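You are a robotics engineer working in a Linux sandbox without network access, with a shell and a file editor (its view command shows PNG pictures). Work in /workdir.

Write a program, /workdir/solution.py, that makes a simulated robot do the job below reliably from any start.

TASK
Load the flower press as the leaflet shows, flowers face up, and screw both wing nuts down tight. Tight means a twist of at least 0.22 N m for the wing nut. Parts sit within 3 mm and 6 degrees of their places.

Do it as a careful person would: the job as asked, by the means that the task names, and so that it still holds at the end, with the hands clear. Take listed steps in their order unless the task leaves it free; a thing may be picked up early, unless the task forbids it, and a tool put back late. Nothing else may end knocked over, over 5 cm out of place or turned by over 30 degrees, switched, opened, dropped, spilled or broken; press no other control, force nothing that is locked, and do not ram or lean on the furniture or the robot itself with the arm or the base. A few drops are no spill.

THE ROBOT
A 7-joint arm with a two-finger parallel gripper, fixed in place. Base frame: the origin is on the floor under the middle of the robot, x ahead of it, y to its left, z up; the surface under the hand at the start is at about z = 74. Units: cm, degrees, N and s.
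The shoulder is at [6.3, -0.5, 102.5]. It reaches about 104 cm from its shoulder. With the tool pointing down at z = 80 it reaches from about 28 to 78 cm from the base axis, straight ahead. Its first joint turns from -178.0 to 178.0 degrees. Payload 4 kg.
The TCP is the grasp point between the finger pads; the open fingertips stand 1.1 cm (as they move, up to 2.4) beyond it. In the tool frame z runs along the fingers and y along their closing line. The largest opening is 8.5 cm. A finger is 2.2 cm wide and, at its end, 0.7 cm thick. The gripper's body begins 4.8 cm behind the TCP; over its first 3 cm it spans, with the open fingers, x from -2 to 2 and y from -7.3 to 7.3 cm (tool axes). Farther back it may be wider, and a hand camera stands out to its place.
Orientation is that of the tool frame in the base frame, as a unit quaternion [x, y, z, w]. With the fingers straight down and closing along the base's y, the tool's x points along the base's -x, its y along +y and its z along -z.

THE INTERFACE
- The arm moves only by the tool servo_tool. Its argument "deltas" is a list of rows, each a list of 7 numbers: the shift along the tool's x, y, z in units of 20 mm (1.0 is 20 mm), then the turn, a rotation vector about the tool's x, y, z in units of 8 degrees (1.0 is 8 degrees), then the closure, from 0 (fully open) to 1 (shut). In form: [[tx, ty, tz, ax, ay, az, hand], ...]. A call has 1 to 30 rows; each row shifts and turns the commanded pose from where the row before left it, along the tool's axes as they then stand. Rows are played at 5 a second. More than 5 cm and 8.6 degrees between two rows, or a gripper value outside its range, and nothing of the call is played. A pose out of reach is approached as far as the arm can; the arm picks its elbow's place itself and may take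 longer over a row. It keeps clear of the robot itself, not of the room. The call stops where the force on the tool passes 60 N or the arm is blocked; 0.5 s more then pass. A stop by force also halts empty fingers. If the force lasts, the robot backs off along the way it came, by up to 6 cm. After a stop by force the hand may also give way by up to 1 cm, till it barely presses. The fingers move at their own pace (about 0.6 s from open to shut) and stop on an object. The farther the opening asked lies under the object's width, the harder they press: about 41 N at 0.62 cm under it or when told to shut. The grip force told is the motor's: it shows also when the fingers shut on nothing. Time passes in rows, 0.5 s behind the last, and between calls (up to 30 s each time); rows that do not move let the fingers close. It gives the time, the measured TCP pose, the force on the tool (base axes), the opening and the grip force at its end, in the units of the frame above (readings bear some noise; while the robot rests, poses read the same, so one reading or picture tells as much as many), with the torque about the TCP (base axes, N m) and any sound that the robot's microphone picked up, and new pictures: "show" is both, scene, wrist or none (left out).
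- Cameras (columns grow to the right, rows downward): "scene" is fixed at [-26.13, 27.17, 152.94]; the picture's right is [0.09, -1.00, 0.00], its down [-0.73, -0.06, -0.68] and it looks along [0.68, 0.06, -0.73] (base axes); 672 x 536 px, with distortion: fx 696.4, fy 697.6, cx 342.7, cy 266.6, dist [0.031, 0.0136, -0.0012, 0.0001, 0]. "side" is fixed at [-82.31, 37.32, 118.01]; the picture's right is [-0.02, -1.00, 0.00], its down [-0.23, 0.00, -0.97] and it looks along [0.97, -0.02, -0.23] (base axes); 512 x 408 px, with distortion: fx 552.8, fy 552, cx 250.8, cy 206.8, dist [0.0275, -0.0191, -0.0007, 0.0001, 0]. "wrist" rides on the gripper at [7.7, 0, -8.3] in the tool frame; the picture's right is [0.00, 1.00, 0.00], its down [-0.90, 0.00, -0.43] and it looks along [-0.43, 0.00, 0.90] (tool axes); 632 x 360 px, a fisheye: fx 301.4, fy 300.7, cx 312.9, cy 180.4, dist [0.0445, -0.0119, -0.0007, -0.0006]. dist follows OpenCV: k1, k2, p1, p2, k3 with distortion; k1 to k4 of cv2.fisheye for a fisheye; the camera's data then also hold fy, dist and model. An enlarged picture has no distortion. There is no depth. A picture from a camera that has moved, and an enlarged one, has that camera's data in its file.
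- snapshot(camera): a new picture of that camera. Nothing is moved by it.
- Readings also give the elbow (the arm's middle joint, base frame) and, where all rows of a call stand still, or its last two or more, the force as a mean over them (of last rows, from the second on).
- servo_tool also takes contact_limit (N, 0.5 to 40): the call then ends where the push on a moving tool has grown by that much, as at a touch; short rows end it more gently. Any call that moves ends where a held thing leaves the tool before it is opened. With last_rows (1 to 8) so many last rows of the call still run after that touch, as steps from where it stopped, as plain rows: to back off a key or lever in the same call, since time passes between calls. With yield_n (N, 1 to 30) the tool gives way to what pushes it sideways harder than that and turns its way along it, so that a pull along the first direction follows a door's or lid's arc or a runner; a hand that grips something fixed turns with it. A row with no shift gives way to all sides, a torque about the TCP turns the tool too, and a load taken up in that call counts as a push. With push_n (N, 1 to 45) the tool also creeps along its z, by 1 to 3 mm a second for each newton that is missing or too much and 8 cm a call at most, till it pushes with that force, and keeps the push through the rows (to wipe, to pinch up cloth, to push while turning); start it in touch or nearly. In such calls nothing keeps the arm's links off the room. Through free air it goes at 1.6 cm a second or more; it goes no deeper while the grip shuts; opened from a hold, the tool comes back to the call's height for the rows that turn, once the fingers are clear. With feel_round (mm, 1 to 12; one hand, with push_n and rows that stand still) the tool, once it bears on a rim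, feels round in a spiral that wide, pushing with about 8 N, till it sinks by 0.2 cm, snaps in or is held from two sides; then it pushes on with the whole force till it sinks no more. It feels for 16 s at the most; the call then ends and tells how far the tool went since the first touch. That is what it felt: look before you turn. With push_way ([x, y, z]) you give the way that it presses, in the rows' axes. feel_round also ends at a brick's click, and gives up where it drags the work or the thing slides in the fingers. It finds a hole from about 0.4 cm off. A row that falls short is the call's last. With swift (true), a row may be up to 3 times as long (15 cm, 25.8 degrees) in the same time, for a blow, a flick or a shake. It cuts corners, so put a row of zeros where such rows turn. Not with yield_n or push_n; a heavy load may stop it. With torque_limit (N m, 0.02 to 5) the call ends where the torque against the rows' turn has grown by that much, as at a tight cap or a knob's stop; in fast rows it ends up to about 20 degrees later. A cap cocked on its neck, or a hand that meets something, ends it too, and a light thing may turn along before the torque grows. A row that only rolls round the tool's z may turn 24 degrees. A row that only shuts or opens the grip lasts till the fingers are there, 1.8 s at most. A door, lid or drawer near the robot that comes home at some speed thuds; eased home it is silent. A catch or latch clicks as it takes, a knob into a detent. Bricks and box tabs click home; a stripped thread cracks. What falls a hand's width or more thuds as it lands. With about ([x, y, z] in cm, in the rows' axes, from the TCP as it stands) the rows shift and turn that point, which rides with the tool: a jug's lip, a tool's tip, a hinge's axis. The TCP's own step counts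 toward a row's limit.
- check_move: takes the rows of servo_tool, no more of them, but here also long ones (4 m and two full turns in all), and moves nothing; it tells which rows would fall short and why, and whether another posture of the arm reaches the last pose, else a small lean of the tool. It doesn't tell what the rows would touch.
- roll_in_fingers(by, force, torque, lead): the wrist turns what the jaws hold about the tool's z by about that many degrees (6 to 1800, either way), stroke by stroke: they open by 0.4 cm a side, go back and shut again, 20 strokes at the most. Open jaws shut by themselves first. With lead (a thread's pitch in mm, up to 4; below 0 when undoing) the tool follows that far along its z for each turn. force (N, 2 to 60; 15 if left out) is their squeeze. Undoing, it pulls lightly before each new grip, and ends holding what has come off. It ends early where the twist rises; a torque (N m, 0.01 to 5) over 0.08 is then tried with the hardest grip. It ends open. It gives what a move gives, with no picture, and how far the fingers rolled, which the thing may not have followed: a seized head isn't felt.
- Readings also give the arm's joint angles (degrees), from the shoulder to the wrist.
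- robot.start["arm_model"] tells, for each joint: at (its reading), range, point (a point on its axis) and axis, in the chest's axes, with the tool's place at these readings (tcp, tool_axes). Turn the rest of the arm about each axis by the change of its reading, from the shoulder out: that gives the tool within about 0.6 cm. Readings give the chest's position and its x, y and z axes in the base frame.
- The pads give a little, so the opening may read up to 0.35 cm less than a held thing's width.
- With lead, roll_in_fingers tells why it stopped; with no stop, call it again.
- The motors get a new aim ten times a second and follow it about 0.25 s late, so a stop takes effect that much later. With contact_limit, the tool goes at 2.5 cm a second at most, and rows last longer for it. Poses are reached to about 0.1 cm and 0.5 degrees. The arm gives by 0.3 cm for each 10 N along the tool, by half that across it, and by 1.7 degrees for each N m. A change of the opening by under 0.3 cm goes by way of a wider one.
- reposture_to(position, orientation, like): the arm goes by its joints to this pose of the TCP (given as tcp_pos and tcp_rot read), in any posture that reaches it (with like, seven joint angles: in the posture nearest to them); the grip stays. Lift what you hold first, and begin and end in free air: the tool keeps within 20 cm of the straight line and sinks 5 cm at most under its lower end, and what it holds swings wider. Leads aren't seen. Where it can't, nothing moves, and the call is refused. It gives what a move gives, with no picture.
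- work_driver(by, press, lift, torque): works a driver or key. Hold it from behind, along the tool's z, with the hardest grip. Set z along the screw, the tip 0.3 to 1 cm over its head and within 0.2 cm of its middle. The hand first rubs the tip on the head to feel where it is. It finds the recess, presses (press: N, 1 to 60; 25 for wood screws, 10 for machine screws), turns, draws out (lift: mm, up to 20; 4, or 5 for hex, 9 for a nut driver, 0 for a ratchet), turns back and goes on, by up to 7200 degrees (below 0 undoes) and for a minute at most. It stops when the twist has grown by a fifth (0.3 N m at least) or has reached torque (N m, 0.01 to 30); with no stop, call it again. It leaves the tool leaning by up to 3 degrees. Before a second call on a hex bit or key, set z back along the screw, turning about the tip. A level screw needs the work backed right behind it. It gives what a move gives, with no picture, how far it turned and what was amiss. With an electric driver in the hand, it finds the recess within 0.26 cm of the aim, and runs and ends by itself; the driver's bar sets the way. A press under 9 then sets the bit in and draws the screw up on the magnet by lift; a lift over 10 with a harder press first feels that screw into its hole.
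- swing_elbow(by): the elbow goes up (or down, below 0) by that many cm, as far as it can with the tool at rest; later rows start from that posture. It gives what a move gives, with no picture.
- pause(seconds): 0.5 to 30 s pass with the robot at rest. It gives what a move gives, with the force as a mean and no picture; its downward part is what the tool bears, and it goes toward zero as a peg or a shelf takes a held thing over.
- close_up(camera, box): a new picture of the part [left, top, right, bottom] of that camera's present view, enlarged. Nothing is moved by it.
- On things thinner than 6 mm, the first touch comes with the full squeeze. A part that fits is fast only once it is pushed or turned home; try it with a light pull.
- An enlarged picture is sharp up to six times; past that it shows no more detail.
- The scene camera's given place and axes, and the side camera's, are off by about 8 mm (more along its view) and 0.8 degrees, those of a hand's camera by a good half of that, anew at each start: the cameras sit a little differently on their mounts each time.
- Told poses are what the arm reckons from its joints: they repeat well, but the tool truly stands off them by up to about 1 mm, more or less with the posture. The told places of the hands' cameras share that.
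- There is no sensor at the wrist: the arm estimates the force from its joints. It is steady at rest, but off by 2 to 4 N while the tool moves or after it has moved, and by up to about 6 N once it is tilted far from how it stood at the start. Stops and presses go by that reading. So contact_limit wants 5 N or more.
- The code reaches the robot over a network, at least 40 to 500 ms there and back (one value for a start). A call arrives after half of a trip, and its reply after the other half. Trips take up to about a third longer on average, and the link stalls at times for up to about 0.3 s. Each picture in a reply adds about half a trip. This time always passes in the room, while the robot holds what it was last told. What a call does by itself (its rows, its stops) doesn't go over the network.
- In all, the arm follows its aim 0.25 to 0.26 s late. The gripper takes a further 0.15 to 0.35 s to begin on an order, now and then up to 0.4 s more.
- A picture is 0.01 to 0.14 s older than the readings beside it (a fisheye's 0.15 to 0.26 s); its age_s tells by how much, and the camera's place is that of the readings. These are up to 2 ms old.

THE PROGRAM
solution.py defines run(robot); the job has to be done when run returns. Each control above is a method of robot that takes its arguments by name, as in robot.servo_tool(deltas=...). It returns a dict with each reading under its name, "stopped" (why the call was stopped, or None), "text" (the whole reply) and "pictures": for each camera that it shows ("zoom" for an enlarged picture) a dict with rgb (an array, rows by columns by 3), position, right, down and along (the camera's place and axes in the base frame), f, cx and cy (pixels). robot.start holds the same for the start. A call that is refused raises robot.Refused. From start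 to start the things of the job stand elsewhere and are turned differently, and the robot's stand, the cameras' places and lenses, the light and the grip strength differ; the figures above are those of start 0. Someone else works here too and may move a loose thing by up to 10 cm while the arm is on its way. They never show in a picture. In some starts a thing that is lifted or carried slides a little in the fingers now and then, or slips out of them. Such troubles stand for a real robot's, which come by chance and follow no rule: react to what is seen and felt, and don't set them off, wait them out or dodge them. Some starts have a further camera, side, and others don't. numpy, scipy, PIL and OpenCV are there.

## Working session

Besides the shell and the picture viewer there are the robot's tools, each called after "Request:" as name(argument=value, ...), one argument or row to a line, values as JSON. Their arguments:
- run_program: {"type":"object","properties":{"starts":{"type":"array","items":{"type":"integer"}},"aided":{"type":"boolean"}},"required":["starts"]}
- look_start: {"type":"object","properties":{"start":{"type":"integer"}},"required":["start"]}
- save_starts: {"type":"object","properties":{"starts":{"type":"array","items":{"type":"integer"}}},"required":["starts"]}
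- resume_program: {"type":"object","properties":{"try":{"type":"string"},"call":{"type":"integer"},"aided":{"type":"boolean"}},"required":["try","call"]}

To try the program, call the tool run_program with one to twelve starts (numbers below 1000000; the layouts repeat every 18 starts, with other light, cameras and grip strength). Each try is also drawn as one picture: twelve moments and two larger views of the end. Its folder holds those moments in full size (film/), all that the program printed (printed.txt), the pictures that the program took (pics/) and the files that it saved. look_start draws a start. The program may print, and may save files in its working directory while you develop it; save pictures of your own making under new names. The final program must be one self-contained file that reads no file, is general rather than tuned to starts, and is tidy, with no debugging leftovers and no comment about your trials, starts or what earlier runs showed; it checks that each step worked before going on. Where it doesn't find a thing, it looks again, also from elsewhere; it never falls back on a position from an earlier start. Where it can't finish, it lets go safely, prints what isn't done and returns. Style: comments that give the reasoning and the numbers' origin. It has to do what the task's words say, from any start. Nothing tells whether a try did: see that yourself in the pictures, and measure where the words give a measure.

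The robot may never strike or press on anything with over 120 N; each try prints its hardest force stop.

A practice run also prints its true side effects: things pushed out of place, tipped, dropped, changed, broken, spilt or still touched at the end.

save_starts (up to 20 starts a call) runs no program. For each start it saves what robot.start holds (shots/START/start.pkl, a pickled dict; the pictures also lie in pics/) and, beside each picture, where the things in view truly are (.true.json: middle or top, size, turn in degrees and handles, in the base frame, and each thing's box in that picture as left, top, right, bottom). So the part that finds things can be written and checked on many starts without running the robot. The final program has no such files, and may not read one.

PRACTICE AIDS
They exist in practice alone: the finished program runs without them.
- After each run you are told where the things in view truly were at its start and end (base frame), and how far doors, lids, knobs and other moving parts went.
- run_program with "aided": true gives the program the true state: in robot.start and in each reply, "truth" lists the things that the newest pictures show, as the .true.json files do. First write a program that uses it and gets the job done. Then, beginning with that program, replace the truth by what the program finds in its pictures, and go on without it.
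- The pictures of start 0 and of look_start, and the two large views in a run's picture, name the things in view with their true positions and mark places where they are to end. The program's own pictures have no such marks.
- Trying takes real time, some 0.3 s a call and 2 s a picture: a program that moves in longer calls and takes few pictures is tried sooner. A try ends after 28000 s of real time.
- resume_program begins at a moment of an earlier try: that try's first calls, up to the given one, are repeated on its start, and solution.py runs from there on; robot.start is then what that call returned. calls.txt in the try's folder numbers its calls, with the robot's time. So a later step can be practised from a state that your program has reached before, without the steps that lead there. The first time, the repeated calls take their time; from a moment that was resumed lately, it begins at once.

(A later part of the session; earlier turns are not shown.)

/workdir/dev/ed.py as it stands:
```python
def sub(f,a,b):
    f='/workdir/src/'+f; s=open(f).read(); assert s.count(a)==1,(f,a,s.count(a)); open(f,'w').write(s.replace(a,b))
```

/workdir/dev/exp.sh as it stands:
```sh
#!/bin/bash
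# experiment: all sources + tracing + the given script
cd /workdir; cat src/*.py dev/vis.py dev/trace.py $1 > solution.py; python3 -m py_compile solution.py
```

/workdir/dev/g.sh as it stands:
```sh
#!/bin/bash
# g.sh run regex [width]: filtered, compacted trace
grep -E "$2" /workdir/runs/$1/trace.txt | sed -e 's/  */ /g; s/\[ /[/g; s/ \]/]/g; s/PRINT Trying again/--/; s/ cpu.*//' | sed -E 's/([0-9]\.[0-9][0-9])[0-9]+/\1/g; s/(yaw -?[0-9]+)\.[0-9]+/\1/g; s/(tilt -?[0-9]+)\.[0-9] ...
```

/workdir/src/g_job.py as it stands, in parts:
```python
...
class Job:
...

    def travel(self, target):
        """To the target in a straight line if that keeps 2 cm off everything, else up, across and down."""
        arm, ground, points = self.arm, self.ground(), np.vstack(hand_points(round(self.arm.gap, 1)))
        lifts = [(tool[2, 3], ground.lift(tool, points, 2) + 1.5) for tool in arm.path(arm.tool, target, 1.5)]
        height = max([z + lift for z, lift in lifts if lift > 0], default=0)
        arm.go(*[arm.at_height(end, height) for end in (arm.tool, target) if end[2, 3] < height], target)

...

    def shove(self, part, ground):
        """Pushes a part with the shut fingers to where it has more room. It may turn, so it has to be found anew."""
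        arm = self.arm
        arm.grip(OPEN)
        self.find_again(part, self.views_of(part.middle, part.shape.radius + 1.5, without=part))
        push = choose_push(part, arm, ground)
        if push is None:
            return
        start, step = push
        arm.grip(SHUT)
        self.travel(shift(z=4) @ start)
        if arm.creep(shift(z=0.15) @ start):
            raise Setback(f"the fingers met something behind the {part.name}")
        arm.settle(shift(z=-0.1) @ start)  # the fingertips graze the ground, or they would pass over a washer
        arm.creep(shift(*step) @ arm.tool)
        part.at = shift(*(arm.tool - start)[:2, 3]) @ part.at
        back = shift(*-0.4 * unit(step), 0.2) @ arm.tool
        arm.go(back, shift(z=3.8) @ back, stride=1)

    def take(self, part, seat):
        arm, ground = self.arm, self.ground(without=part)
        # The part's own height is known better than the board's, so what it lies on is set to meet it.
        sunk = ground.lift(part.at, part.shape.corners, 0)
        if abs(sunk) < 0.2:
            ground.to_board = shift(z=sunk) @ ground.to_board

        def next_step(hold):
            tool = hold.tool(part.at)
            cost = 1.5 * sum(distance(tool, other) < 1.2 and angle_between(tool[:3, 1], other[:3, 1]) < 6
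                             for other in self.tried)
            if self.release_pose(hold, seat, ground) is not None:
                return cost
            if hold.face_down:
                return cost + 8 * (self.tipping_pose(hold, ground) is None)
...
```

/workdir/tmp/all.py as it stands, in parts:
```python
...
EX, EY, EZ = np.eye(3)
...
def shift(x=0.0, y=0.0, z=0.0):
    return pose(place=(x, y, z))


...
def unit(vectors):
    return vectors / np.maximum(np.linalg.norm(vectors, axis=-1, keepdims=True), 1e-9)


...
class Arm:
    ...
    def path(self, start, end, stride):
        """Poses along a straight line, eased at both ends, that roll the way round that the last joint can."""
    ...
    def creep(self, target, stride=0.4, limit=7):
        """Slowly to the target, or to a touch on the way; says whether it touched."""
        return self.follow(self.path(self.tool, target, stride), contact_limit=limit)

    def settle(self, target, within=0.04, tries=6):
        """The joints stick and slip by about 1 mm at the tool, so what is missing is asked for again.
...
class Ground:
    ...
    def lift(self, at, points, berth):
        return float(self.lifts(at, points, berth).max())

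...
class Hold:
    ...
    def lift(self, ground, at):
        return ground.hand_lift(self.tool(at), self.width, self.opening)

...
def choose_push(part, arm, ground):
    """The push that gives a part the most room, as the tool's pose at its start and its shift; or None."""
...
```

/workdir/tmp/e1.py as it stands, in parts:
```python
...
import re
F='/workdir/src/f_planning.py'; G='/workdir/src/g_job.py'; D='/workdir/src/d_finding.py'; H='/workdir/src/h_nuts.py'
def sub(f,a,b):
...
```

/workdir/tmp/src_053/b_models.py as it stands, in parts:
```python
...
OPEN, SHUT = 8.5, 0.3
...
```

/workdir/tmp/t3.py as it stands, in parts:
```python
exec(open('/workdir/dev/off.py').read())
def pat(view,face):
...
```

Request:
run_program(
  starts=[1,2,4,6,8,12],
  aided=true,
)

```text
start 1: the program ran to its end; ended at 1643 s after 842 calls; force stops 0; side effects: none; picture: runs/054_start1/film.png
truly, at the start (base frame, cm): felt pad middle [24.9, 39.0, 76.2], turned -45.0 degrees; yellow flower card middle [62.4, 12.9, 76.1], turned -45.0 degrees; felt pad middle [30.5, 44.7, 76.2], turned -45.0 degrees; blue flower card middle [56.7, 7.2, 76.1], turned -45.0 degrees; felt pad middle [36.2, 50.3, 76.2], turned -45.0 degrees; pink flower card middle [68.0, 18.5, 76.1], turned -45.0 degrees; felt pad middle [41.9, 56.0, 76.2], turned -45.0 degrees; press lid middle [73.7, 24.2, 76.5], turned -45.0 degrees; rubber buffer middle [50.7, 45.7, 75.6], turned 125.0 degrees; washer middle [44.7, 31.0, 76.2], turned 135.0 degrees; rubber buffer middle [60.5, 39.0, 75.6], turned -86.0 degrees; washer middle [48.6, 27.0, 76.2], turned 135.0 degrees; wing nut middle [36.2, 30.8, 76.1], turned -176.0 degrees; wing nut middle [73.4, 10.3, 76.1], turned -140.0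 degrees; press base middle [53.4, 35.7, 78.5], turned -45.0 degrees; press board middle [56.9, 39.2, 75.1], turned -45.0 degrees
truly, at the end (base frame, cm): felt pad middle [53.5, 35.6, 78.9], turned -45.0 degrees; yellow flower card middle [53.4, 35.7, 77.1], turned -45.0 degrees; felt pad middle [53.4, 35.7, 78.2], turned -45.0 degrees; blue flower card middle [53.4, 35.7, 77.8], turned -45.0 degrees; felt pad middle [53.4, 35.6, 76.8], turned -45.0 degrees; pink flower card middle [53.4, 35.6, 78.5], turned -45.0 degrees; felt pad middle [53.4, 35.6, 77.5], turned -45.0 degrees; press lid middle [53.5, 35.6, 79.6], turned -44.0 degrees; rubber buffer middle [49.2, 39.8, 80.5], turned 102.0 degrees; washer middle [49.2, 39.8, 81.0], turned -100.0 degrees; rubber buffer middle [57.6, 31.5, 80.5], turned -77.0 degrees; washer middle [57.6, 31.6, 81.0], turned 72.0 degrees; wing nut middle [49.2, 39.8, 82.0], turned -54.0 degrees; wing nut middle [57.6, 31.5, 82.0], turned -147.0 degrees; press base middle [53.4, 35.7, 78.5], turned -45.0 degrees; press board middle [56.9, 39.2, 75.1], turned -45.0 degrees
#229 Trying again: the buffer has slipped from the fingers.
#287 Trying again: the buffer has slipped from the fingers.
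#357 Trying again: the washer has slipped from the fingers.
#419 Trying again: the washer has slipped from the fingers.
#459 Trying again: the washer has slipped from the fingers.
#494 Trying again: the washer has slipped from the fingers.
#561 Trying again: the wing nut has slipped from the fingers.
#717 Trying again: the wing nut has slipped from the fingers.
#842 end cpu 290

start 2: the program crashed; ended at 1367 s after 694 calls; force stops 0; side effects: press board is still touched; picture: runs/054_start2/film.png
truly, at the start (base frame, cm): felt pad middle [21.4, 49.6, 76.2], turned -45.0 degrees; yellow flower card middle [58.8, 23.5, 76.1], turned -45.0 degrees; felt pad middle [27.0, 55.3, 76.2], turned -45.0 degrees; blue flower card middle [53.2, 17.8, 76.1], turned -45.0 degrees; felt pad middle [32.7, 61.0, 76.2], turned -45.0 degrees; pink flower card middle [64.5, 29.1, 76.1], turned -45.0 degrees; felt pad middle [38.3, 66.6, 76.2], turned -45.0 degrees; press lid middle [70.1, 34.8, 76.5], turned -45.0 degrees; rubber buffer middle [29.1, 39.4, 75.6], turned -154.0 degrees; washer middle [41.2, 41.6, 76.2], turned 135.0 degrees; rubber buffer middle [58.8, 37.8, 75.6], turned 142.0 degrees; washer middle [45.1, 37.6, 76.2], turned 135.0 degrees; wing nut middle [35.1, 43.0, 76.1], turned -60.0 degrees; wing nut middle [47.0, 57.7, 76.1], turned 132.0 degrees
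truly, at the end (base frame, cm): felt pad middle [49.8, 46.4, 78.9], turned -45.0 degrees; yellow flower card middle [49.8, 46.4, 77.1], turned -45.0 degrees; felt pad middle [49.7, 46.4, 78.2], turned -45.0 degrees; blue flower card middle [49.8, 46.4, 77.8], turned -45.0 degrees; felt pad middle [49.8, 46.4, 76.8], turned -45.0 degrees; pink flower card middle [49.8, 46.4, 78.5], turned -44.0 degrees; felt pad middle [49.8, 46.4, 77.5], turned -45.0 degrees; press lid middle [49.8, 46.4, 79.6], turned -45.0 degrees; rubber buffer middle [45.6, 50.5, 80.5], turned -160.0 degrees; washer middle [45.7, 50.5, 81.0], turned 132.0 degrees; rubber buffer middle [54.0, 42.3, 80.5], turned 149.0 degrees; washer middle [54.0, 42.3, 81.0], turned -148.0 degrees; wing nut middle [57.3, 45.7, 76.1], turned -113.0 degrees; wing nut middle [45.6, 50.5, 82.0], turned -118.0 degrees; press board middle [53.4, 49.9, 75.1], turned -45.0 degrees; press base middle [49.8, 46.4, 78.5], turned -44.0 degrees
#242 Trying again: the buffer has slipped from the fingers.
#307 Trying again: the buffer has slipped from the fingers.
#377 Trying again: the washer has slipped from the fingers.
#443 Trying again: the washer has slipped from the fingers.
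#506 Trying again: the wing nut has slipped from the fingers.
#648 Trying again: the wing nut has slipped from the fingers.
#694 end cpu 240
Traceback (most recent call last):
  File "solution.py", line 2194, in run
    try: _run(_trace(robot))
         ~~~~^^^^^^^^^^^^^^^
  File "solution.py", line 2248, in _run
    while len(job.fitted)<UPTO: insist(lambda attempt: job.try_again(attempt) if attempt else job.fit_next(), TRIES)
                                ~~~~~~^^^^^^^^^^^^^^^^^^^^^^^^^^^^^^^^^^^^^^^^^^^^^^^^^^^^^^^^^^^^^^^^^^^^^^^^^^^^^^
  File "solution.py", line 2088, in insist
    return step(attempt)
  File "solution.py", line 2248, in <lambda>
    while len(job.fitted)<UPTO: insist(lambda attempt: job.try_again(attempt) if attempt else job.fit_next(), TRIES)
                                                       ~~~~~~~~~~~~~^^^^^^^^^
  File "solution.py", line 2172, in g
    try: return f(self,*a,**k)
                ~^^^^^^^^^^^^^
  File "solution.py", line 2068, in try_again
    self.fit_next()
    ~~~~~~~~~~~~~^^
  File "solution.py", line 2172, in g
    try: return f(self,*a,**k)
                ~^^^^^^^^^^^^^
  File "solution.py", line 2000, in fit_next
    self.take(part, self.seat(x))
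    ~~~~~~~~~^^^^^^^^^^^^^^^^^^^^
  File "solution.py", line 2172, in g
    try: return f(self,*a,**k)
                ~^^^^^^^^^^^^^
  File "solution.py", line 1658, in take
    self.shove(part, ground)
    ~~~~~~~~~~^^^^^^^^^^^^^^
  File "solution.py", line 2172, in g
    try: return f(self,*a,**k)
                ~^^^^^^^^^^^^^
  File "solution.py", line 1635, in shove
    back = shift(*-0.4 * unit(step), 0.2) @ arm.tool
           ~~~~~^^^^^^^^^^^^^^^^^^^^^^^^^
TypeError: shift() takes from 0 to 3 positional arguments but 4 were given

start 4: the program ran to its end; ended at 2275 s after 1111 calls; force stops 0; side effects: none; picture: runs/054_start4/film.png
truly, at the start (base frame, cm): felt pad middle [17.8, 39.0, 76.2], turned -45.0 degrees; yellow flower card middle [55.3, 12.9, 76.1], turned -45.0 degrees; felt pad middle [23.5, 44.7, 76.2], turned -45.0 degrees; blue flower card middle [49.6, 7.2, 76.1], turned -45.0 degrees; felt pad middle [29.1, 50.3, 76.2], turned -45.0 degrees; pink flower card middle [61.0, 18.5, 76.1], turned -45.0 degrees; felt pad middle [34.8, 56.0, 76.2], turned -45.0 degrees; press lid middle [66.6, 24.2, 76.5], turned -45.0 degrees; rubber buffer middle [57.4, 36.6, 75.6], turned -126.0 degrees; washer middle [37.6, 31.0, 76.2], turned 135.0 degrees; rubber buffer middle [52.5, 37.5, 75.6], turned 160.0 degrees; washer middle [41.6, 27.0, 76.2], turned 135.0 degrees; wing nut middle [34.9, 40.6, 76.1], turned -51.0 degrees; wing nut middle [25.6, 27.2, 76.1], turned 89.0 degrees
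truly, at the end (base frame, cm): felt pad middle [46.3, 35.8, 78.8], turned -45.0 degrees; yellow flower card middle [46.3, 35.7, 77.1], turned -45.0 degrees; felt pad middle [46.3, 35.7, 78.1], turned -45.0 degrees; blue flower card middle [46.3, 35.7, 77.8], turned -45.0 degrees; felt pad middle [46.3, 35.7, 76.8], turned -45.0 degrees; pink flower card middle [46.3, 35.7, 78.5], turned -45.0 degrees; felt pad middle [46.4, 35.7, 77.5], turned -45.0 degrees; press lid middle [46.3, 35.8, 79.5], turned -45.0 degrees; rubber buffer middle [42.2, 40.0, 80.4], turned -138.0 degrees; washer middle [59.5, 38.2, 76.1], turned 170.0 degrees; rubber buffer middle [50.4, 31.5, 80.4], turned 168.0 degrees; washer middle [42.1, 39.9, 80.9], turned 123.0 degrees; wing nut middle [34.9, 40.6, 76.1], turned -51.0 degrees; wing nut middle [25.6, 27.2, 76.1], turned 89.0 degrees; press base middle [46.3, 35.7, 78.5], turned -45.0 degrees; press board middle [49.9, 39.2, 75.1], turned -45.0 degrees
#224 Trying again: the buffer has slipped from the fingers.
#288 Trying again: the buffer has slipped from the fingers.
#351 Trying again: the washer has slipped from the fingers.
#411 Trying again: a washer is not in sight.
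#471 Trying again: a washer is not in sight.
#553 Trying again: a washer is not in sight.
#636 Trying again: no washer is in sight.
#696 Trying again: a washer is not in sight.
#756 Trying again: a washer is not in sight.
#815 Trying again: there was no room to take the washer.
#884 Trying again: no washer is in sight.
#953 Trying again: no washer is in sight.
#1010 Trying again: the washer is no longer where it was.
#1067 Trying again: the washer is no longer where it was.
#1110 STOPPED there was no room to take the washer 11
#1111 end cpu 579

start 6: the program crashed; ended at 927 s after 461 calls; force stops 0; side effects: press board is still touched; picture: runs/054_start6/film.png
truly, at the start (base frame, cm): felt pad middle [24.9, 32.0, 76.2], turned -45.0 degrees; yellow flower card middle [62.4, 5.8, 76.1], turned -45.0 degrees; felt pad middle [30.5, 37.6, 76.2], turned -45.0 degrees; blue flower card middle [56.7, 0.1, 76.1], turned -45.0 degrees; felt pad middle [36.2, 43.3, 76.2], turned -45.0 degrees; pink flower card middle [68.0, 11.5, 76.1], turned -45.0 degrees; felt pad middle [41.9, 48.9, 76.2], turned -45.0 degrees; press lid middle [73.7, 17.1, 76.5], turned -45.0 degrees; rubber buffer middle [54.6, 12.7, 75.6], turned 134.0 degrees; washer middle [44.7, 23.9, 76.2], turned 135.0 degrees; rubber buffer middle [45.5, 15.5, 75.6], turned -54.0 degrees; washer middle [48.6, 19.9, 76.2], turned 135.0 degrees; wing nut middle [42.8, 31.2, 76.1], turned 18.0 degrees; wing nut middle [45.5, 10.5, 76.1], turned -46.0 degrees; press base middle [53.4, 28.6, 78.5], turned -45.0 degrees; press board middle [56.9, 32.2, 75.1], turned -45.0 degrees
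truly, at the end (base frame, cm): felt pad middle [53.3, 28.6, 78.8], turned -46.0 degrees; yellow flower card middle [53.3, 28.7, 77.1], turned -45.0 degrees; felt pad middle [53.4, 28.7, 78.1], turned -46.0 degrees; blue flower card middle [53.4, 28.7, 77.8], turned -45.0 degrees; felt pad middle [53.2, 28.7, 76.8], turned -45.0 degrees; pink flower card middle [53.3, 28.7, 78.5], turned -46.0 degrees; felt pad middle [53.4, 28.7, 77.5], turned -45.0 degrees; press lid middle [53.3, 28.7, 79.5], turned -46.0 degrees; rubber buffer middle [57.5, 24.5, 80.4], turned 122.0 degrees; washer middle [46.2, 34.7, 75.3], turned 8.0 degrees; rubber buffer middle [49.2, 32.9, 80.4], turned -15.0 degrees; washer middle [48.6, 19.9, 76.2], turned 135.0 degrees; wing nut middle [42.8, 31.2, 76.1], turned 18.0 degrees; wing nut middle [45.5, 10.5, 76.1], turned -46.0 degrees; press base middle [53.3, 28.7, 78.5], turned -45.0 degrees; press board middle [56.9, 32.2, 75.1], turned -45.0 degrees
#18 Trying again: the fingertips do not show clearly.
#244 Trying again: the buffer has slipped from the fingers.
#312 Trying again: the buffer has slipped from the fingers.
#376 Trying again: the washer has slipped from the fingers.
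#421 Trying again: the washer has slipped from the fingers.
#461 end cpu 225
Traceback (most recent call last):
  File "solution.py", line 2194, in run
    try: _run(_trace(robot))
         ~~~~^^^^^^^^^^^^^^^
  File "solution.py", line 2248, in _run
    while len(job.fitted)<UPTO: insist(lambda attempt: job.try_again(attempt) if attempt else job.fit_next(), TRIES)
                                ~~~~~~^^^^^^^^^^^^^^^^^^^^^^^^^^^^^^^^^^^^^^^^^^^^^^^^^^^^^^^^^^^^^^^^^^^^^^^^^^^^^^
  File "solution.py", line 2088, in insist
    return step(attempt)
  File "solution.py", line 2248, in <lambda>
    while len(job.fitted)<UPTO: insist(lambda attempt: job.try_again(attempt) if attempt else job.fit_next(), TRIES)
                                                       ~~~~~~~~~~~~~^^^^^^^^^
  File "solution.py", line 2172, in g
    try: return f(self,*a,**k)
                ~^^^^^^^^^^^^^
  File "solution.py", line 2068, in try_again
    self.fit_next()
    ~~~~~~~~~~~~~^^
  File "solution.py", line 2172, in g
    try: return f(self,*a,**k)
                ~^^^^^^^^^^^^^
  File "solution.py", line 2000, in fit_next
    self.take(part, self.seat(x))
    ~~~~~~~~~^^^^^^^^^^^^^^^^^^^^
  File "solution.py", line 2172, in g
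    try: return f(self,*a,**k)
                ~^^^^^^^^^^^^^
  File "solution.py", line 1658, in take
    self.shove(part, ground)
    ~~~~~~~~~~^^^^^^^^^^^^^^
  File "solution.py", line 2172, in g
    try: return f(self,*a,**k)
                ~^^^^^^^^^^^^^
  File "solution.py", line 1635, in shove
    back = shift(*-0.4 * unit(step), 0.2) @ arm.tool
           ~~~~~^^^^^^^^^^^^^^^^^^^^^^^^^
TypeError: shift() takes from 0 to 3 positional arguments but 4 were given

start 8: the program crashed; ended at 827 s after 421 calls; force stops 0; side effects: press board is still touched; picture: runs/054_start8/film.png
truly, at the start (base frame, cm): felt pad middle [17.8, 39.0, 76.2], turned -45.0 degrees; yellow flower card middle [55.3, 12.9, 76.1], turned -45.0 degrees; felt pad middle [23.5, 44.7, 76.2], turned -45.0 degrees; blue flower card middle [49.6, 7.2, 76.1], turned -45.0 degrees; felt pad middle [29.1, 50.3, 76.2], turned -45.0 degrees; pink flower card middle [61.0, 18.5, 76.1], turned -45.0 degrees; felt pad middle [34.8, 56.0, 76.2], turned -45.0 degrees; press lid middle [66.6, 24.2, 76.5], turned -45.0 degrees; rubber buffer middle [36.0, 25.7, 75.6], turned 16.0 degrees; washer middle [37.6, 31.0, 76.2], turned 135.0 degrees; rubber buffer middle [48.4, 45.0, 75.6], turned 128.0 degrees; washer middle [41.6, 27.0, 76.2], turned 135.0 degrees; wing nut middle [49.3, 22.6, 76.1], turned 77.0 degrees; wing nut middle [54.0, 26.5, 76.1], turned 11.0 degrees; press base middle [46.3, 35.7, 78.5], turned -45.0 degrees; press board middle [49.9, 39.2, 75.1], turned -45.0 degrees
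truly, at the end (base frame, cm): felt pad middle [46.3, 35.8, 78.8], turned -45.0 degrees; yellow flower card middle [46.4, 35.8, 77.1], turned -45.0 degrees; felt pad middle [46.3, 35.8, 78.1], turned -45.0 degrees; blue flower card middle [46.3, 35.8, 77.8], turned -45.0 degrees; felt pad middle [46.3, 35.8, 76.8], turned -45.0 degrees; pink flower card middle [46.3, 35.9, 78.5], turned -45.0 degrees; felt pad middle [46.3, 35.7, 77.5], turned -45.0 degrees; press lid middle [46.3, 35.8, 79.5], turned -45.0 degrees; rubber buffer middle [50.6, 31.6, 80.4], turned 11.0 degrees; washer middle [53.3, 35.1, 75.3], turned 148.0 degrees; rubber buffer middle [42.2, 40.0, 80.4], turned 107.0 degrees; washer middle [41.6, 27.0, 76.2], turned 135.0 degrees; wing nut middle [49.3, 22.6, 76.1], turned 77.0 degrees; wing nut middle [54.0, 26.5, 76.1], turned 11.0 degrees; press board middle [49.9, 39.2, 75.1], turned -45.0 degrees; press base middle [46.3, 35.8, 78.5], turned -45.0 degrees
#234 Trying again: the buffer has slipped from the fingers.
#307 Trying again: the buffer has slipped from the fingers.
#377 Trying again: the washer has slipped from the fingers.
#421 end cpu 178
Traceback (most recent call last):
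  File "solution.py", line 2194, in run
    try: _run(_trace(robot))
         ~~~~^^^^^^^^^^^^^^^
  File "solution.py", line 2248, in _run
    while len(job.fitted)<UPTO: insist(lambda attempt: job.try_again(attempt) if attempt else job.fit_next(), TRIES)
                                ~~~~~~^^^^^^^^^^^^^^^^^^^^^^^^^^^^^^^^^^^^^^^^^^^^^^^^^^^^^^^^^^^^^^^^^^^^^^^^^^^^^^
  File "solution.py", line 2088, in insist
    return step(attempt)
  File "solution.py", line 2248, in <lambda>
    while len(job.fitted)<UPTO: insist(lambda attempt: job.try_again(attempt) if attempt else job.fit_next(), TRIES)
                                                       ~~~~~~~~~~~~~^^^^^^^^^
  File "solution.py", line 2172, in g
    try: return f(self,*a,**k)
                ~^^^^^^^^^^^^^
  File "solution.py", line 2068, in try_again
    self.fit_next()
    ~~~~~~~~~~~~~^^
  File "solution.py", line 2172, in g
    try: return f(self,*a,**k)
                ~^^^^^^^^^^^^^
  File "solution.py", line 2000, in fit_next
    self.take(part, self.seat(x))
    ~~~~~~~~~^^^^^^^^^^^^^^^^^^^^
  File "solution.py", line 2172, in g
    try: return f(self,*a,**k)
                ~^^^^^^^^^^^^^
  File "solution.py", line 1658, in take
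    self.shove(part, ground)
    ~~~~~~~~~~^^^^^^^^^^^^^^
  File "solution.py", line 2172, in g
    try: return f(self,*a,**k)
                ~^^^^^^^^^^^^^
  File "solution.py", line 1635, in shove
    back = shift(*-0.4 * unit(step), 0.2) @ arm.tool
           ~~~~~^^^^^^^^^^^^^^^^^^^^^^^^^
TypeError: shift() takes from 0 to 3 positional arguments but 4 were given

start 12: the program ran to its end; ended at 1560 s after 680 calls; force stops 0; side effects: none; picture: runs/054_start12/film.png
truly, at the start (base frame, cm): felt pad middle [14.3, 42.6, 76.2], turned -45.0 degrees; yellow flower card middle [51.8, 16.4, 76.1], turned -45.0 degrees; felt pad middle [19.9, 48.2, 76.2], turned -45.0 degrees; blue flower card middle [46.1, 10.7, 76.1], turned -45.0 degrees; felt pad middle [25.6, 53.9, 76.2], turned -45.0 degrees; pink flower card middle [57.4, 22.1, 76.1], turned -45.0 degrees; felt pad middle [31.3, 59.5, 76.2], turned -45.0 degrees; press lid middle [63.1, 27.7, 76.5], turned -45.0 degrees; rubber buffer middle [33.0, 69.1, 75.6], turned 77.0 degrees; washer middle [34.1, 34.5, 76.2], turned 135.0 degrees; rubber buffer middle [70.2, 32.5, 75.6], turned -132.0 degrees; washer middle [38.0, 30.5, 76.2], turned 135.0 degrees; wing nut middle [49.7, 41.4, 76.1], turned 173.0 degrees; wing nut middle [28.9, 23.4, 76.1], turned -15.0 degrees; press base middle [42.8, 39.2, 78.5], turned -45.0 degrees; press board middle [46.3, 42.8, 75.1], turned -45.0 degrees
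truly, at the end (base frame, cm): felt pad middle [42.7, 39.3, 78.8], turned -45.0 degrees; yellow flower card middle [42.8, 39.2, 77.1], turned -45.0 degrees; felt pad middle [42.7, 39.2, 78.1], turned -45.0 degrees; blue flower card middle [42.7, 39.3, 77.8], turned -45.0 degrees; felt pad middle [42.8, 39.2, 76.8], turned -45.0 degrees; pink flower card middle [42.7, 39.2, 78.5], turned -45.0 degrees; felt pad middle [42.7, 39.3, 77.5], turned -45.0 degrees; press lid middle [42.7, 39.3, 79.5], turned -45.0 degrees; rubber buffer middle [38.5, 43.5, 80.4], turned 64.0 degrees; washer middle [46.7, 41.8, 75.3], turned -157.0 degrees; rubber buffer middle [46.9, 35.2, 80.4], turned 167.0 degrees; washer middle [38.0, 30.5, 76.2], turned 135.0 degrees; wing nut middle [49.7, 41.4, 76.1], turned 173.0 degrees; wing nut middle [28.9, 23.4, 76.1], turned -15.0 degrees; press base middle [42.7, 39.3, 78.5], turned -45.0 degrees; press board middle [46.3, 42.8, 75.1], turned -45.0 degrees
#230 Trying again: the buffer has slipped from the fingers.
#289 Trying again: the buffer is no longer where it was.
#326 Trying again: the buffer has slipped from the fingers.
#413 Trying again: the washer has slipped from the fingers.
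#450 Trying again: there was no room to take the washer.
#479 Trying again: there was no room to take the washer.
#521 Trying again: there was no room to take the washer.
#550 Trying again: there was no room to take the washer.
#579 Trying again: there was no room to take the washer.
#621 Trying again: there was no room to take the washer.
#650 Trying again: there was no room to take the washer.
#679 STOPPED there was no room to take the washer 10
#680 end cpu 319
```

```bash
cd /workdir; for s in 2 6 8; do echo "== $s"; dev/g.sh 054_start$s '^(DROPPED|PUSH|GRASP none)' 200 | tail -3; grep -A14 '^PUSH' runs/054_start$s/trace.txt | sed -e 's/  */ /g' | cut -c1-200 | grep '#' ; done; for s in 4 12; do echo "== $s"; dev/g.sh 054_start$s '^(DROPPED|PUSH|GRASP none|TRUE washer|FOUND washer|PRINT)' 150 | tail -45; done
```

```text
== 2
DROPPED wing nut [1.5 4.5]
GRASP none [1.40 4.64 0.06] yaw 166 tilt 0
PUSH wing nut [1.39 4.65 0.07] yaw 166 tilt 0 ('[-2.28 5.05 2.52] yaw 90 tilt 180', array([6., 0., 0.]))
 #688 t1351.8 _play n=1 p[56.58, 44.27, 84.53] F[0.7, 2.4, -0.8] T[-0.2, 0.06, 0.16] gap 0.32 0.0 j[-9, 43, 8, 76, 30] ['mean force: [0.67, 2.43, -0.82]']
 #689 t1354.8 _play n=10 p[51.76, 51.53, 81.68] F[0.5, 3.1, 1.9] T[-0.33, 0.05, 0.14] gap 0.32 0.0 j[-3, 38, 3, 76, -5] ['mean force: [1.21, 2.33, 0.68]']
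 #690 t1358.2 _play n=14 {'contact_limit': 7} p[51.76, 51.48, 77.76] F[0.2, 0.9, 1.3] T[-0.17, -0.12, 0.22] gap 0.32 0.1 j[-3, 39, 3, 73, -4] ['mean force: [0.13, 1.02, 1.26]']
 #691 t1359.5 _play n=3 p[51.75, 51.5, 77.67] F[0.3, 1.0, 0.3] T[-0.2, 0.04, 0.22] gap 0.32 0.0 j[-3, 40, 3, 72, -4] ['mean force: [0.44, 0.89, 0.23]']
 #692 t1360.7 _play n=3 p[51.84, 51.49, 77.63] F[-0.6, 0.7, 1.5] T[-0.09, -0.04, 0.14] gap 0.32 0.0 j[-3, 39, 3, 73, -5] ['mean force: [-0.44, 0.93, 1.58]']
 #693 t1362.0 _play n=3 p[51.81, 51.53, 77.63] F[-0.2, 1.1, 4.5] T[-0.3, -0.19, 0.36] gap 0.29 2.8 j[-3, 40, 3, 72, -5] ['mean force: [-0.57, 1.17, 3.05]']
 #694 t1366.8 _play n=20 {'contact_limit': 7} p[55.99, 47.26, 77.59] F[0.3, 0.9, 6.1] T[-0.11, 0.27, 0.08] gap 0.29 1.9 j[-3, 41, 3, 72, 0] ['mean force: [0.16, 2.07, 2.95]']
== 6
DROPPED washer [-9.7 2.5]
GRASP none [-9.23 -0.86 0.07] yaw 44 tilt 0
PUSH washer [-9.22 -0.87 0.04] yaw 44 tilt 0 ('[-10.02 1.25 2.49] yaw -0 tilt 180', array([-0., -2., 0.]))
 #453 t910.5 _play n=1 p[48.63, 30.2, 82.74] F[0.6, -0.5, 1.4] T[-0.1, 0.14, 0.07] gap 0.36 0.2 j[-10, 88, 9, 51, 33] ['mean force: [0.74, -0.36, 1.35]']
 #454 t915.6 _play n=21 p[47.07, 36.58, 81.47] F[0.1, 0.2, 3.2] T[-0.18, 0.01, 0.09] gap 0.36 0.0 j[20, 83, -18, 54, -72] ['mean force: [0.22, 0.35, 2.03]']
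 #455 t919.0 _play n=14 {'contact_limit': 7} p[47.13, 36.63, 77.7] F[-0.3, 0.9, 2.1] T[-0.24, 0.01, 0.11] gap 0.36 0.0 j[19, 84, -20, 49, -72] ['mean force: [0.46, 0.76, 2.31]']
 #456 t920.9 _play n=3 p[47.1, 36.59, 77.58] F[-1.1, -0.6, 2.2] T[-0.11, -0.09, 0.11] gap 0.33 0.1 j[19, 84, -20, 49, -72] ['mean force: [-0.73, 0.13, 2.46]']
 #457 t922.1 _play n=3 p[47.12, 36.63, 77.58] F[0.3, 0.2, 4.1] T[-0.18, 0.06, 0.07] gap 0.27 0.1 j[19, 84, -20, 49, -72] ['mean force: [0.31, -0.65, 3.96]']
 #458 t923.2 _play n=3 p[47.12, 36.61, 77.58] F[-0.6, 0.2, 6.1] T[-0.37, 0.08, 0.03] gap 0.24 2.3 j[19, 84, -20, 49, -71] ['mean force: [-0.25, 0.46, 5.62]']
 #459 t924.4 _play n=3 p[47.13, 36.61, 77.58] F[0.5, 0.8, 5.9] T[-0.2, 0.12, 0.05] gap 0.21 0.0 j[19, 84, -20, 49, -71] ['mean force: [0.54, 0.55, 5.69]']
 #460 t926.0 _play n=3 p[47.11, 36.61, 77.55] F[0.2, 1.3, 9.9] T[-0.35, 0.13, 0.1] gap 0.0 23.7 j[19, 84, -20, 49, -72] ['mean force: [0.33, 1.16, 9.82]']
 #461 t927.3 _play n=10 {'contact_limit': 7} p[46.89, 36.39, 77.57] F[1.0, -1.4, 1.9] T[0.12, 0.18, 0.0] gap 0.21 0.1 j[19, 85, -20, 48, -72] stopped in row 4: the held thing left the tool; the comman
== 8
DROPPED washer [5.2 4.4]
GRASP none [5.12 4.48 0.07] yaw 44 tilt 0
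PUSH washer [5.14 4.46 0.06] yaw 44 tilt 0 ('[3.02 5.26 2.51] yaw 90 tilt 180', array([6., 0., 0.]))
 #415 t814.1 _play n=1 p[48.87, 32.87, 82.71] F[-0.4, -0.7, 0.7] T[0.1, -0.05, 0.08] gap 0.36 0.1 j[2, 84, -2, 53, -51] ['mean force: [-0.55, -0.49, 1.05]']
 #416 t817.8 _play n=14 p[52.15, 37.36, 81.58] F[0.9, -0.3, -0.3] T[0.0, 0.04, 0.08] gap 0.36 0.1 j[-12, 71, 11, 59, -1] ['mean force: [0.69, -0.22, -0.56]']
 #417 t821.3 _play n=14 {'contact_limit': 7} p[52.15, 37.32, 77.79] F[1.6, -0.6, 1.1] T[0.0, 0.25, -0.02] gap 0.36 0.0 j[-11, 72, 11, 54, -2] ['mean force: [1.67, -0.56, 1.08]']
 #418 t822.5 _play n=3 p[52.19, 37.33, 77.62] F[0.9, 0.4, 2.0] T[-0.13, 0.13, -0.07] gap 0.36 0.0 j[-11, 72, 11, 54, -2] ['mean force: [0.75, 0.11, 1.75]']
 #419 t824.5 _play n=3 p[52.06, 37.46, 77.61] F[-0.3, 0.0, 3.6] T[0.02, 0.13, -0.07] gap 0.29 0.0 j[-12, 72, 11, 54, -1] ['mean force: [0.47, 0.01, 3.55]']
 #420 t825.7 _play n=3 p[52.26, 37.36, 77.6] F[-2.3, 0.9, 4.6] T[-0.17, -0.28, -0.06] gap 0.16 0.1 j[-11, 72, 11, 54, -1] ['mean force: [-1.83, 0.56, 4.22]']
 #421 t827.1 _play n=20 {'contact_limit': 7} p[52.54, 36.99, 77.61] F[0.2, -1.0, 5.6] T[-0.06, 0.21, -0.01] gap 0.13 0.1 j[-11, 72, 11, 54, -1] stopped in row 4: the force on the tool changed by as mu
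== 4
TRUE washer [2.8 -9.5 1.] tilt 0
FOUND washer [2.8 -9.5 1.] tilt 0 [419, 431]
--: a washer is not in sight.
TRUE washer [7.5 11.1 0.9] tilt 90
TRUE washer [2.8 -9.5 1.] tilt 0
FOUND washer [2.8 -9.5 1.] tilt 0 [479, 491]
--: a washer is not in sight.
TRUE washer [7.5 11.1 0.9] tilt 90
TRUE washer [2.8 -9.5 1.] tilt 0
FOUND washer [2.8 -9.5 1.] tilt 0 [561, 573]
--: no washer is in sight.
TRUE washer [7.5 11.1 0.9] tilt 90
TRUE washer [-6. -0. 5.7] tilt 0
--: a washer is not in sight.
TRUE washer [7.5 11.1 0.9] tilt 90
TRUE washer [-6. -0. 5.7] tilt 0
--: a washer is not in sight.
TRUE washer [7.5 11.1 0.9] tilt 90
TRUE washer [-6. -0. 5.7] tilt 0
FOUND washer [7.5 0.1 4.4] tilt 88 [764, 776]
GRASP none [7.41 0.05 4.40] yaw 89 tilt 88
PUSH washer [7.40 0.03 4.42] yaw 89 tilt 93 None
--: there was no room to take the washer.
TRUE washer [7.5 11.1 0.9] tilt 90
TRUE washer [-6. -0. 5.7] tilt 0
--: no washer is in sight.
TRUE washer [7.5 11.1 0.9] tilt 90
TRUE washer [-6. -0. 5.7] tilt 0
--: no washer is in sight.
TRUE washer [7.5 11.1 0.9] tilt 90
TRUE washer [-6. -0. 5.7] tilt 0
FOUND washer [6.2 -2.7 0.9] tilt 90 [961, 973]
GRASP none [6.20 -2.62 0.87] yaw -0 tilt 89
--: the washer is no longer where it was.
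TRUE washer [7.5 11.1 0.9] tilt 90
TRUE washer [-6. -0. 5.7] tilt 0
FOUND washer [35.6 6.6 -0.1] tilt 82 [1020, 1032]
--: the washer is no longer where it was.
TRUE washer [7.5 11.1 0.9] tilt 90
TRUE washer [-6. -0. 5.7] tilt 0
FOUND washer [-8.9 -22. 0.6] tilt 76 [1077, 1089]
GRASP none [-8.87 -22.08 0.58] yaw -179 tilt 76
PUSH washer [-8.81 -21.64 0.41] yaw 179 tilt 91 None
PRINT STOPPED there was no room to take the washer 11
PRINT end
== 12
PUSH washer [0.97 4.48 0.01] yaw 45 tilt 0 None
--: there was no room to take the washer.
TRUE washer [1. 4.6 0.3] tilt 0
TRUE washer [2.8 -9.5 1.2] tilt 0
FOUND washer [1. 4.6 0.1] tilt 0 [487, 499]
FOUND washer [2.9 -9.4 1.] tilt 0 [487, 499]
GRASP none [0.99 4.61 0.05] yaw 45 tilt 0
PUSH washer [1.02 4.50 0.01] yaw 45 tilt 0 None
--: there was no room to take the washer.
TRUE washer [1. 4.6 0.3] tilt 0
TRUE washer [2.8 -9.5 1.2] tilt 0
FOUND washer [2.9 -9.4 1.] tilt 0 [529, 541]
FOUND washer [1. 4.5 0.1] tilt 0 [529, 541]
GRASP none [1.03 4.54 0.01] yaw 45 tilt 0
PUSH washer [1.03 4.52 0.03] yaw 45 tilt 0 None
--: there was no room to take the washer.
TRUE washer [1. 4.6 0.3] tilt 0
TRUE washer [2.8 -9.5 1.2] tilt 0
FOUND washer [2.9 -9.4 1.] tilt 0 [558, 570]
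FOUND washer [0.9 4.5 0.1] tilt 0 [558, 570]
GRASP none [0.94 4.49 0.03] yaw 45 tilt 0
PUSH washer [0.94 4.44 0.00] yaw 45 tilt 0 None
--: there was no room to take the washer.
TRUE washer [1. 4.6 0.3] tilt 0
TRUE washer [2.8 -9.5 1.2] tilt 0
FOUND washer [1. 4.6 0.1] tilt 0 [587, 599]
FOUND washer [2.9 -9.4 1.] tilt 0 [587, 599]
GRASP none [0.99 4.61 0.04] yaw 45 tilt 0
PUSH washer [1.03 4.53 0.04] yaw 45 tilt 0 None
--: there was no room to take the washer.
TRUE washer [1. 4.6 0.3] tilt 0
TRUE washer [2.8 -9.5 1.2] tilt 0
FOUND washer [2.9 -9.4 1.] tilt 0 [629, 641]
FOUND washer [0.9 4.5 0.1] tilt 0 [629, 641]
GRASP none [0.94 4.53 0.02] yaw 45 tilt 0
PUSH washer [0.92 4.51 0.01] yaw 45 tilt 0 None
--: there was no room to take the washer.
TRUE washer [1. 4.6 0.3] tilt 0
TRUE washer [2.8 -9.5 1.2] tilt 0
FOUND washer [2.9 -9.4 1.] tilt 0 [658, 670]
FOUND washer [1. 4.5 0.1] tilt 0 [658, 670]
GRASP none [1.00 4.48 0.01] yaw 45 tilt 0
PUSH washer [1.00 4.50 0.00] yaw 45 tilt 0 None
PRINT STOPPED there was no room to take the washer 10
PRINT end
```

```bash
cd /workdir; cat src/b_models.py; sed -n 1,60p src/a_geometry.py
```

```text
# ---------------------------------------------------------------- the kit, as measured in close-ups
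# Each part's frame is in the middle of its underside, with z up through its hole or holes.

STUD_X = 5.9            # the studs, and the holes of all plates, are this far from the middle
STUD_TOP, BASE_THICK = 6.7, 1.4
HUB_RADIUS, HUB_HEIGHT, WING_SPAN, WING_THICK = 0.663, 0.805, 3.44, 0.27
RING_RADIUS = 0.955     # buffers and washers alike
WING = [(0.5, 0.12), (1.19, 0.42), (1.71, 1.12), (1.72, 1.59), (1.39, 1.83), (0.96, 1.68), (0.5, 0.7)]
THICKNESS = {"felt pad": 0.4, "yellow card": 0.27, "blue card": 0.27, "pink card": 0.27, "lid": 1.0,
             "buffer": 0.8, "washer": 0.2}


def plate_shape(thickness):
    rims = [(x, z, 0.375, way) for x in (-STUD_X, STUD_X) for z, way in ((0, -1), (thickness, 1))]
    return Shape([box(-7.5, 7.5, -2.5, 2.5, 0, thickness)], rims, 0.4)


def ring_shape(thickness, use=None):
    return Shape([Prism(circle(RING_RADIUS), 0, thickness)], [(0, 0, 0.33, -1), (0, thickness, 0.33, 1)],
                 0.15, use=use)


CARDS, RINGS = ("yellow card", "blue card", "pink card"), ("buffer", "washer")
PLATES, SMALL = ("felt pad", *CARDS, "lid"), (*RINGS, "wing nut")
SHAPES = {name: plate_shape(THICKNESS[name]) for name in PLATES}
SHAPES["buffer"] = ring_shape(THICKNESS["buffer"])
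SHAPES["washer"] = ring_shape(THICKNESS["washer"], use=lambda p: p[2] > 0.19)  # its wall mirrors the wood
SHAPES["wing nut"] = Shape(
    [Prism(circle(HUB_RADIUS), 0, HUB_HEIGHT)]
    + [Prism(WING, -WING_THICK / 2, WING_THICK / 2, turn(EZ, a) @ turn(EX, 90)) for a in (0, 180)],
    [(0, 0, 0.33, -1), (0, HUB_HEIGHT, 0.33, 1)], 0.11)

# Log red/green and log green/blue, both less the grey felt's, and the share of the face that has a pattern.
LOOKS = {"felt pad": (0, 0, 0), "yellow card": (0.07, 0.45, 0.1), "blue card": (-0.2, -0.12, 0.1),
         "pink card": (0.17, -0.03, 0.1), "lid": (0.08, 0.16, 0.05)}


def stud_shape(places):
    """Studs in the press's frame: M6, chamfered to a 4 mm flat. Their upper 1 cm shows over a full stack."""
    return Shape([Prism(circle(0.301, (x, 0)), STUD_TOP - 1, STUD_TOP - 0.11) for x in places],
                 [(x, STUD_TOP, 0.2, 1) for x in places], 0.06, use=lambda p: p[2] > STUD_TOP - 0.99)


STUDS, STUD = stud_shape((-STUD_X, STUD_X)), stud_shape((0,))
PRESS = [box(-7.5, 7.5, -2.5, 2.5, 0, BASE_THICK),
         *[Prism(circle(0.3, (x, 0), 8), 0, STUD_TOP) for x in (-STUD_X, STUD_X)]]

# The board's frame is on its face under the middle of the press, x along the press, y away from the robot.
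TABLE_TOP, BOARD_THICK, RISER_HEIGHT = 74.0, 1.2, 0.8
RISER = (-5.1, 5.1, -1.35, 1.35)  # the outline of each of the blocks that the plates wait on
RISERS = [(x, y) for x in (-22.5, 22.5) for y in (-17.8, -9.8, -1.8, 6.2)]
LEAFLET_Y = 12.4
LEAFLET = box(-21.4, 21.4, 0, 0.3, 0, 31, shift(y=LEAFLET_Y) @ turn(EX, -25))
BOARD = [box(-35, 35, -21.5, 31.5, -BOARD_THICK, 0), LEAFLET,
         box(-5.2, 5.2, -3.4, 3.4, 0, 0.7), box(-8.3, 8.3, -1.6, 1.6, 0, 0.7),              # the fences round the press
         *[box(*RISER, 0, RISER_HEIGHT, shift(x, y)) for x, y in RISERS],
         *[Prism(circle(0.65, (x, -9.5), 8), 0, 1.05) for x in (-2.8, 2.8)],                # the washers' posts
         *[Prism(circle(0.3, (side * x, y), 8), 0, 0.45) for x, y in ((4.6, -16.6), (8.6, -9.6)) for side in (-1, 1)]]


# ---------------------------------------------------------------- the hand, in the tool frame

OPEN, SHUT = 8.5, 0.3
# The hand camera as the robot's description gives it; its true mount is found by calibration.
NOMINAL_MOUNT = shift(7.69, 0, -8.3) @ turn(EY, -25.45) @ turn(EZ, 90)
ACROSS = turn(EZ, 90) @ turn(EX, 90)  # for outlines that are drawn in the tool's y and z


def fingertip(gap):
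    """How far the fingertips stand beyond the TCP: they swing on 5.7 cm links (checked by touching the board)."""
    return np.sqrt(5.715 ** 2 - (gap / 2 - 0.6) ** 2) - 3.295


def fingertip_shape(gap):
    """The pads' front end edges as the hand camera sees them: rounding makes them look 0.3 cm short."""
    end = fingertip(gap) - 0.31
    pads = [box(-1.1, 1.1, gap / 2, gap / 2 + 0.65, end - 3.4, end, turn(EZ, a)) for a in (0, 180)]
    return Shape(pads, [], 0.04, use=lambda p: p[0] > 1.09 and p[2] > end - 0.01 and 0.1 < abs(p[1]) - gap / 2 < 0.55)


def finger_solids(gap):
    """The two pads and the fingers' ends behind them."""
    tip, inner = fingertip(gap), gap / 2
    back = [(inner + 0.2, tip - 4.5), (inner + 2.3, tip - 4.5), (inner + 1.4, tip - 1.2), (inner + 0.75, tip - 0.9),
            (inner + 0.2, tip - 0.9)]
    finger = [box(-1.1, 1.1, inner, inner + 0.72, tip - 3.75, tip), Prism(back, -0.8, 0.8, ACROSS)]
    return finger + [solid.placed(turn(EZ, 180)) for solid in finger]


def hand_solids(gap):
    """The rest, as the side camera shows it: links, palm, wrist, camera, plug, and the arm's own sensor."""
    tip, inner = fingertip(gap), gap / 2
    links = Prism([(0.8, -10.5), (7.3, -9), (7.3, -7), (inner + 2.6, tip - 3.8), (inner + 0.3, tip - 3.8), (0.8, -8)],
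                  -1.95, 1.95, ACROSS)
    return [links, links.placed(turn(EZ, 180)), box(-2, 2, -3, 3, -10.5, -4.8),
            Prism(circle(4.2, corners=10), -35, -10.5), box(4, 10.4, -1.7, 1.7, -13, -8.9),
            box(-5.1, -2.7, -1.7, 1.7, -13.2, -9), box(3.5, 8.7, -4.7, 4.7, -17.7, -14.7)]
"""Loads the flower press as its leaflet shows and screws both wing nuts down tight.

A fixed camera gives the board's rough place. The hand camera then surveys the board, is calibrated on the
plates and the fingertips, and finds each part by fitting its edges. Each part is taken with a grasp that keeps
the hand clear, found anew in the hand, threaded on the studs and checked on its seat. A part that lies badly
is set down upright and taken again; one that has slipped or been moved is looked for. The nuts are turned half
a turn at a time till the torque stops the wrist. Lengths are in cm, angles in degrees, forces in N.
"""
import contextlib
import functools
import itertools

import cv2
import numpy as np
from scipy.ndimage import maximum_filter1d
from scipy.optimize import least_squares, linear_sum_assignment
from scipy.spatial.transform import Rotation

EX, EY, EZ = np.eye(3)


# ---------------------------------------------------------------- poses (4 x 4 matrices, cm and degrees)

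def pose(rotation=np.eye(3), place=(0, 0, 0)):
    matrix = np.eye(4)
    matrix[:3, :3], matrix[:3, 3] = rotation, place
    return matrix


def shift(x=0.0, y=0.0, z=0.0):
    return pose(place=(x, y, z))


def turn(axis, degrees):
    return pose(Rotation.from_rotvec(np.radians(degrees) * np.asarray(axis, float)).as_matrix())


def inverse(matrix):
    return np.linalg.inv(matrix)


def apply(matrix, points):
    return np.asarray(points, float) @ matrix[:3, :3].T + matrix[:3, 3]


def unit(vectors):
    return vectors / np.maximum(np.linalg.norm(vectors, axis=-1, keepdims=True), 1e-9)


def wrap(degrees, period=360):
    return (degrees + period / 2) % period - period / 2


def heading(vector):
    return np.degrees(np.arctan2(vector[1], vector[0]))


def angle_between(a, b):
    return np.degrees(np.arccos(np.clip(unit(a) @ unit(b), -1, 1)))
```

```bash
cd /workdir; cat dev/cont.py dev/cont2.py; for s in 2 6 8 12; do ls runs/054_start$s/state_* | sed 's/.*state_//' | sort -n | tail -3 | tr '\n' ' '; echo; done
```

```text
# dev only: goes on with the job from a saved state (FROM = (start, 'run/state_N')), up to step UPTO
def _run(robot):
    job=resumed(robot,*FROM)
    try:
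        while len(job.fitted)<globals().get('UPTO',14): insist(lambda attempt: job.try_again(attempt) if attempt else job.fit_next(), globals().get('NTRIES',TRIES))
    except Setback as e: print('STOPPED',e,len(job.fitted))
    with contextlib.suppress(Setback): job.free_hand()
# dev only: as cont.py, but begins with the recovery; the part in work was last at AT (board frame)
def _run(robot):
    job=resumed(robot,*FROM); name=STEPS[len(job.fitted)][0]
    part=min([p for p in job.loose if p.name==name],key=lambda p:np.linalg.norm(p.middle-job.press[:3,3])); job.loose.remove(part)
    job.in_work=Part(name,job.board@shift(*AT)); first=True
    try:
        while len(job.fitted)<UPTO:
            insist(lambda attempt: job.try_again(attempt+first) if attempt+first else job.fit_next(), globals().get('NTRIES',TRIES)); first=False
    except Setback as e: print('STOPPED',e,len(job.fitted))
    with contextlib.suppress(Setback): job.free_hand()
538.pkl 632.pkl 682.pkl 
362.pkl 408.pkl 447.pkl 
339.pkl 362.pkl 409.pkl 
616.pkl 645.pkl 674.pkl 
```

```bash
cd /workdir; python3 - <<'E'
import sys; sys.path.insert(0,'/workdir/dev')
from ed import sub
sub('g_job.py','''    def travel(self, target):''','''    def ground_under(self, part):
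        """A part's own height is known better than the board's, so what it lies on is set to meet it."""
        ground = self.ground(without=part)
        sunk = ground.lift(part.at, part.shape.corners, 0)
        if abs(sunk) < 0.2:
            ground.to_board = shift(z=sunk) @ ground.to_board
        return ground

    def travel(self, target):''')
sub('g_job.py','''        arm, ground = self.arm, self.ground(without=part)
        # The part's own height is known better than the board's, so what it lies on is set to meet it.
        sunk = ground.lift(part.at, part.shape.corners, 0)
        if abs(sunk) < 0.2:
            ground.to_board = shift(z=sunk) @ ground.to_board
''','''        arm, ground = self.arm, self.ground_under(part)
''')
sub('g_job.py','def shove(self, part, ground):','def shove(self, part):')
sub('g_job.py','self.shove(part, ground)','self.shove(part)')
sub('g_job.py','choose_push(part, arm, ground)','choose_push(part, arm, self.ground_under(part))')
sub('g_job.py','''        arm.settle(shift(z=-0.1) @ start)  # the fingertips graze the ground, or they would pass over a washer
        arm.creep(shift(*step) @ arm.tool)
''','''        arm.settle(shift(z=-0.05) @ start, tries=3)  # the fingertips graze the ground, or they would pass over a washer
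        arm.creep(shift(*step) @ arm.tool, limit=12)
''')
sub('g_job.py','shift(*-0.4 * unit(step), 0.2) @ arm.tool','shift(*0.2 * EZ - 0.4 * unit(step)) @ arm.tool')
sub('b_models.py','OPEN, SHUT = 8.5, 0.3','OPEN, SHUT = 8.5, 0.7  # the fingers are not shut further, as brushing the ground closes them by some mm more')
E
(echo "FROM=(8,'054_start8/state_409'); UPTO=11; NTRIES=4"; cat dev/cont.py) > tmp/x1.py; dev/exp.sh tmp/x1.py
```

```text
(no output)
```

Request:
resume_program(
  try="054_start8",
  call=409,
  aided=true,
)

```text
start 8: the program ran to its end; ended at 918 s after 64 calls; force stops 0; side effects: none; picture: runs/055_start8/film.png
truly, at the start (base frame, cm): felt pad middle [17.8, 39.0, 76.2], turned -45.0 degrees; yellow flower card middle [55.3, 12.9, 76.1], turned -45.0 degrees; felt pad middle [23.5, 44.7, 76.2], turned -45.0 degrees; blue flower card middle [49.6, 7.2, 76.1], turned -45.0 degrees; felt pad middle [29.1, 50.3, 76.2], turned -45.0 degrees; pink flower card middle [61.0, 18.5, 76.1], turned -45.0 degrees; felt pad middle [34.8, 56.0, 76.2], turned -45.0 degrees; press lid middle [66.6, 24.2, 76.5], turned -45.0 degrees; rubber buffer middle [36.0, 25.7, 75.6], turned 16.0 degrees; washer middle [37.6, 31.0, 76.2], turned 135.0 degrees; rubber buffer middle [48.4, 45.0, 75.6], turned 128.0 degrees; washer middle [41.6, 27.0, 76.2], turned 135.0 degrees; wing nut middle [49.3, 22.6, 76.1], turned 77.0 degrees; wing nut middle [54.0, 26.5, 76.1], turned 11.0 degrees; press base middle [46.3, 35.7, 78.5], turned -45.0 degrees; press board middle [49.9, 39.2, 75.1], turned -45.0 degrees
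truly, at the end (base frame, cm): felt pad middle [46.3, 35.8, 78.8], turned -45.0 degrees; yellow flower card middle [46.4, 35.8, 77.1], turned -45.0 degrees; felt pad middle [46.3, 35.8, 78.1], turned -45.0 degrees; blue flower card middle [46.3, 35.8, 77.8], turned -45.0 degrees; felt pad middle [46.3, 35.8, 76.8], turned -45.0 degrees; pink flower card middle [46.3, 35.9, 78.5], turned -45.0 degrees; felt pad middle [46.3, 35.7, 77.5], turned -45.0 degrees; press lid middle [46.3, 35.8, 79.5], turned -45.0 degrees; rubber buffer middle [50.6, 31.6, 80.4], turned 10.0 degrees; washer middle [56.0, 32.5, 75.3], turned 151.0 degrees; rubber buffer middle [42.2, 40.0, 80.4], turned 107.0 degrees; washer middle [42.1, 40.0, 80.9], turned 125.0 degrees; wing nut middle [49.3, 22.6, 76.1], turned 77.0 degrees; wing nut middle [54.0, 26.5, 76.1], turned 11.0 degrees; press base middle [46.3, 35.8, 78.5], turned -45.0 degrees; press board middle [49.9, 39.2, 75.1], turned -45.0 degrees
#14 Trying again: there was no room to take the washer.
#64 end cpu 11
```

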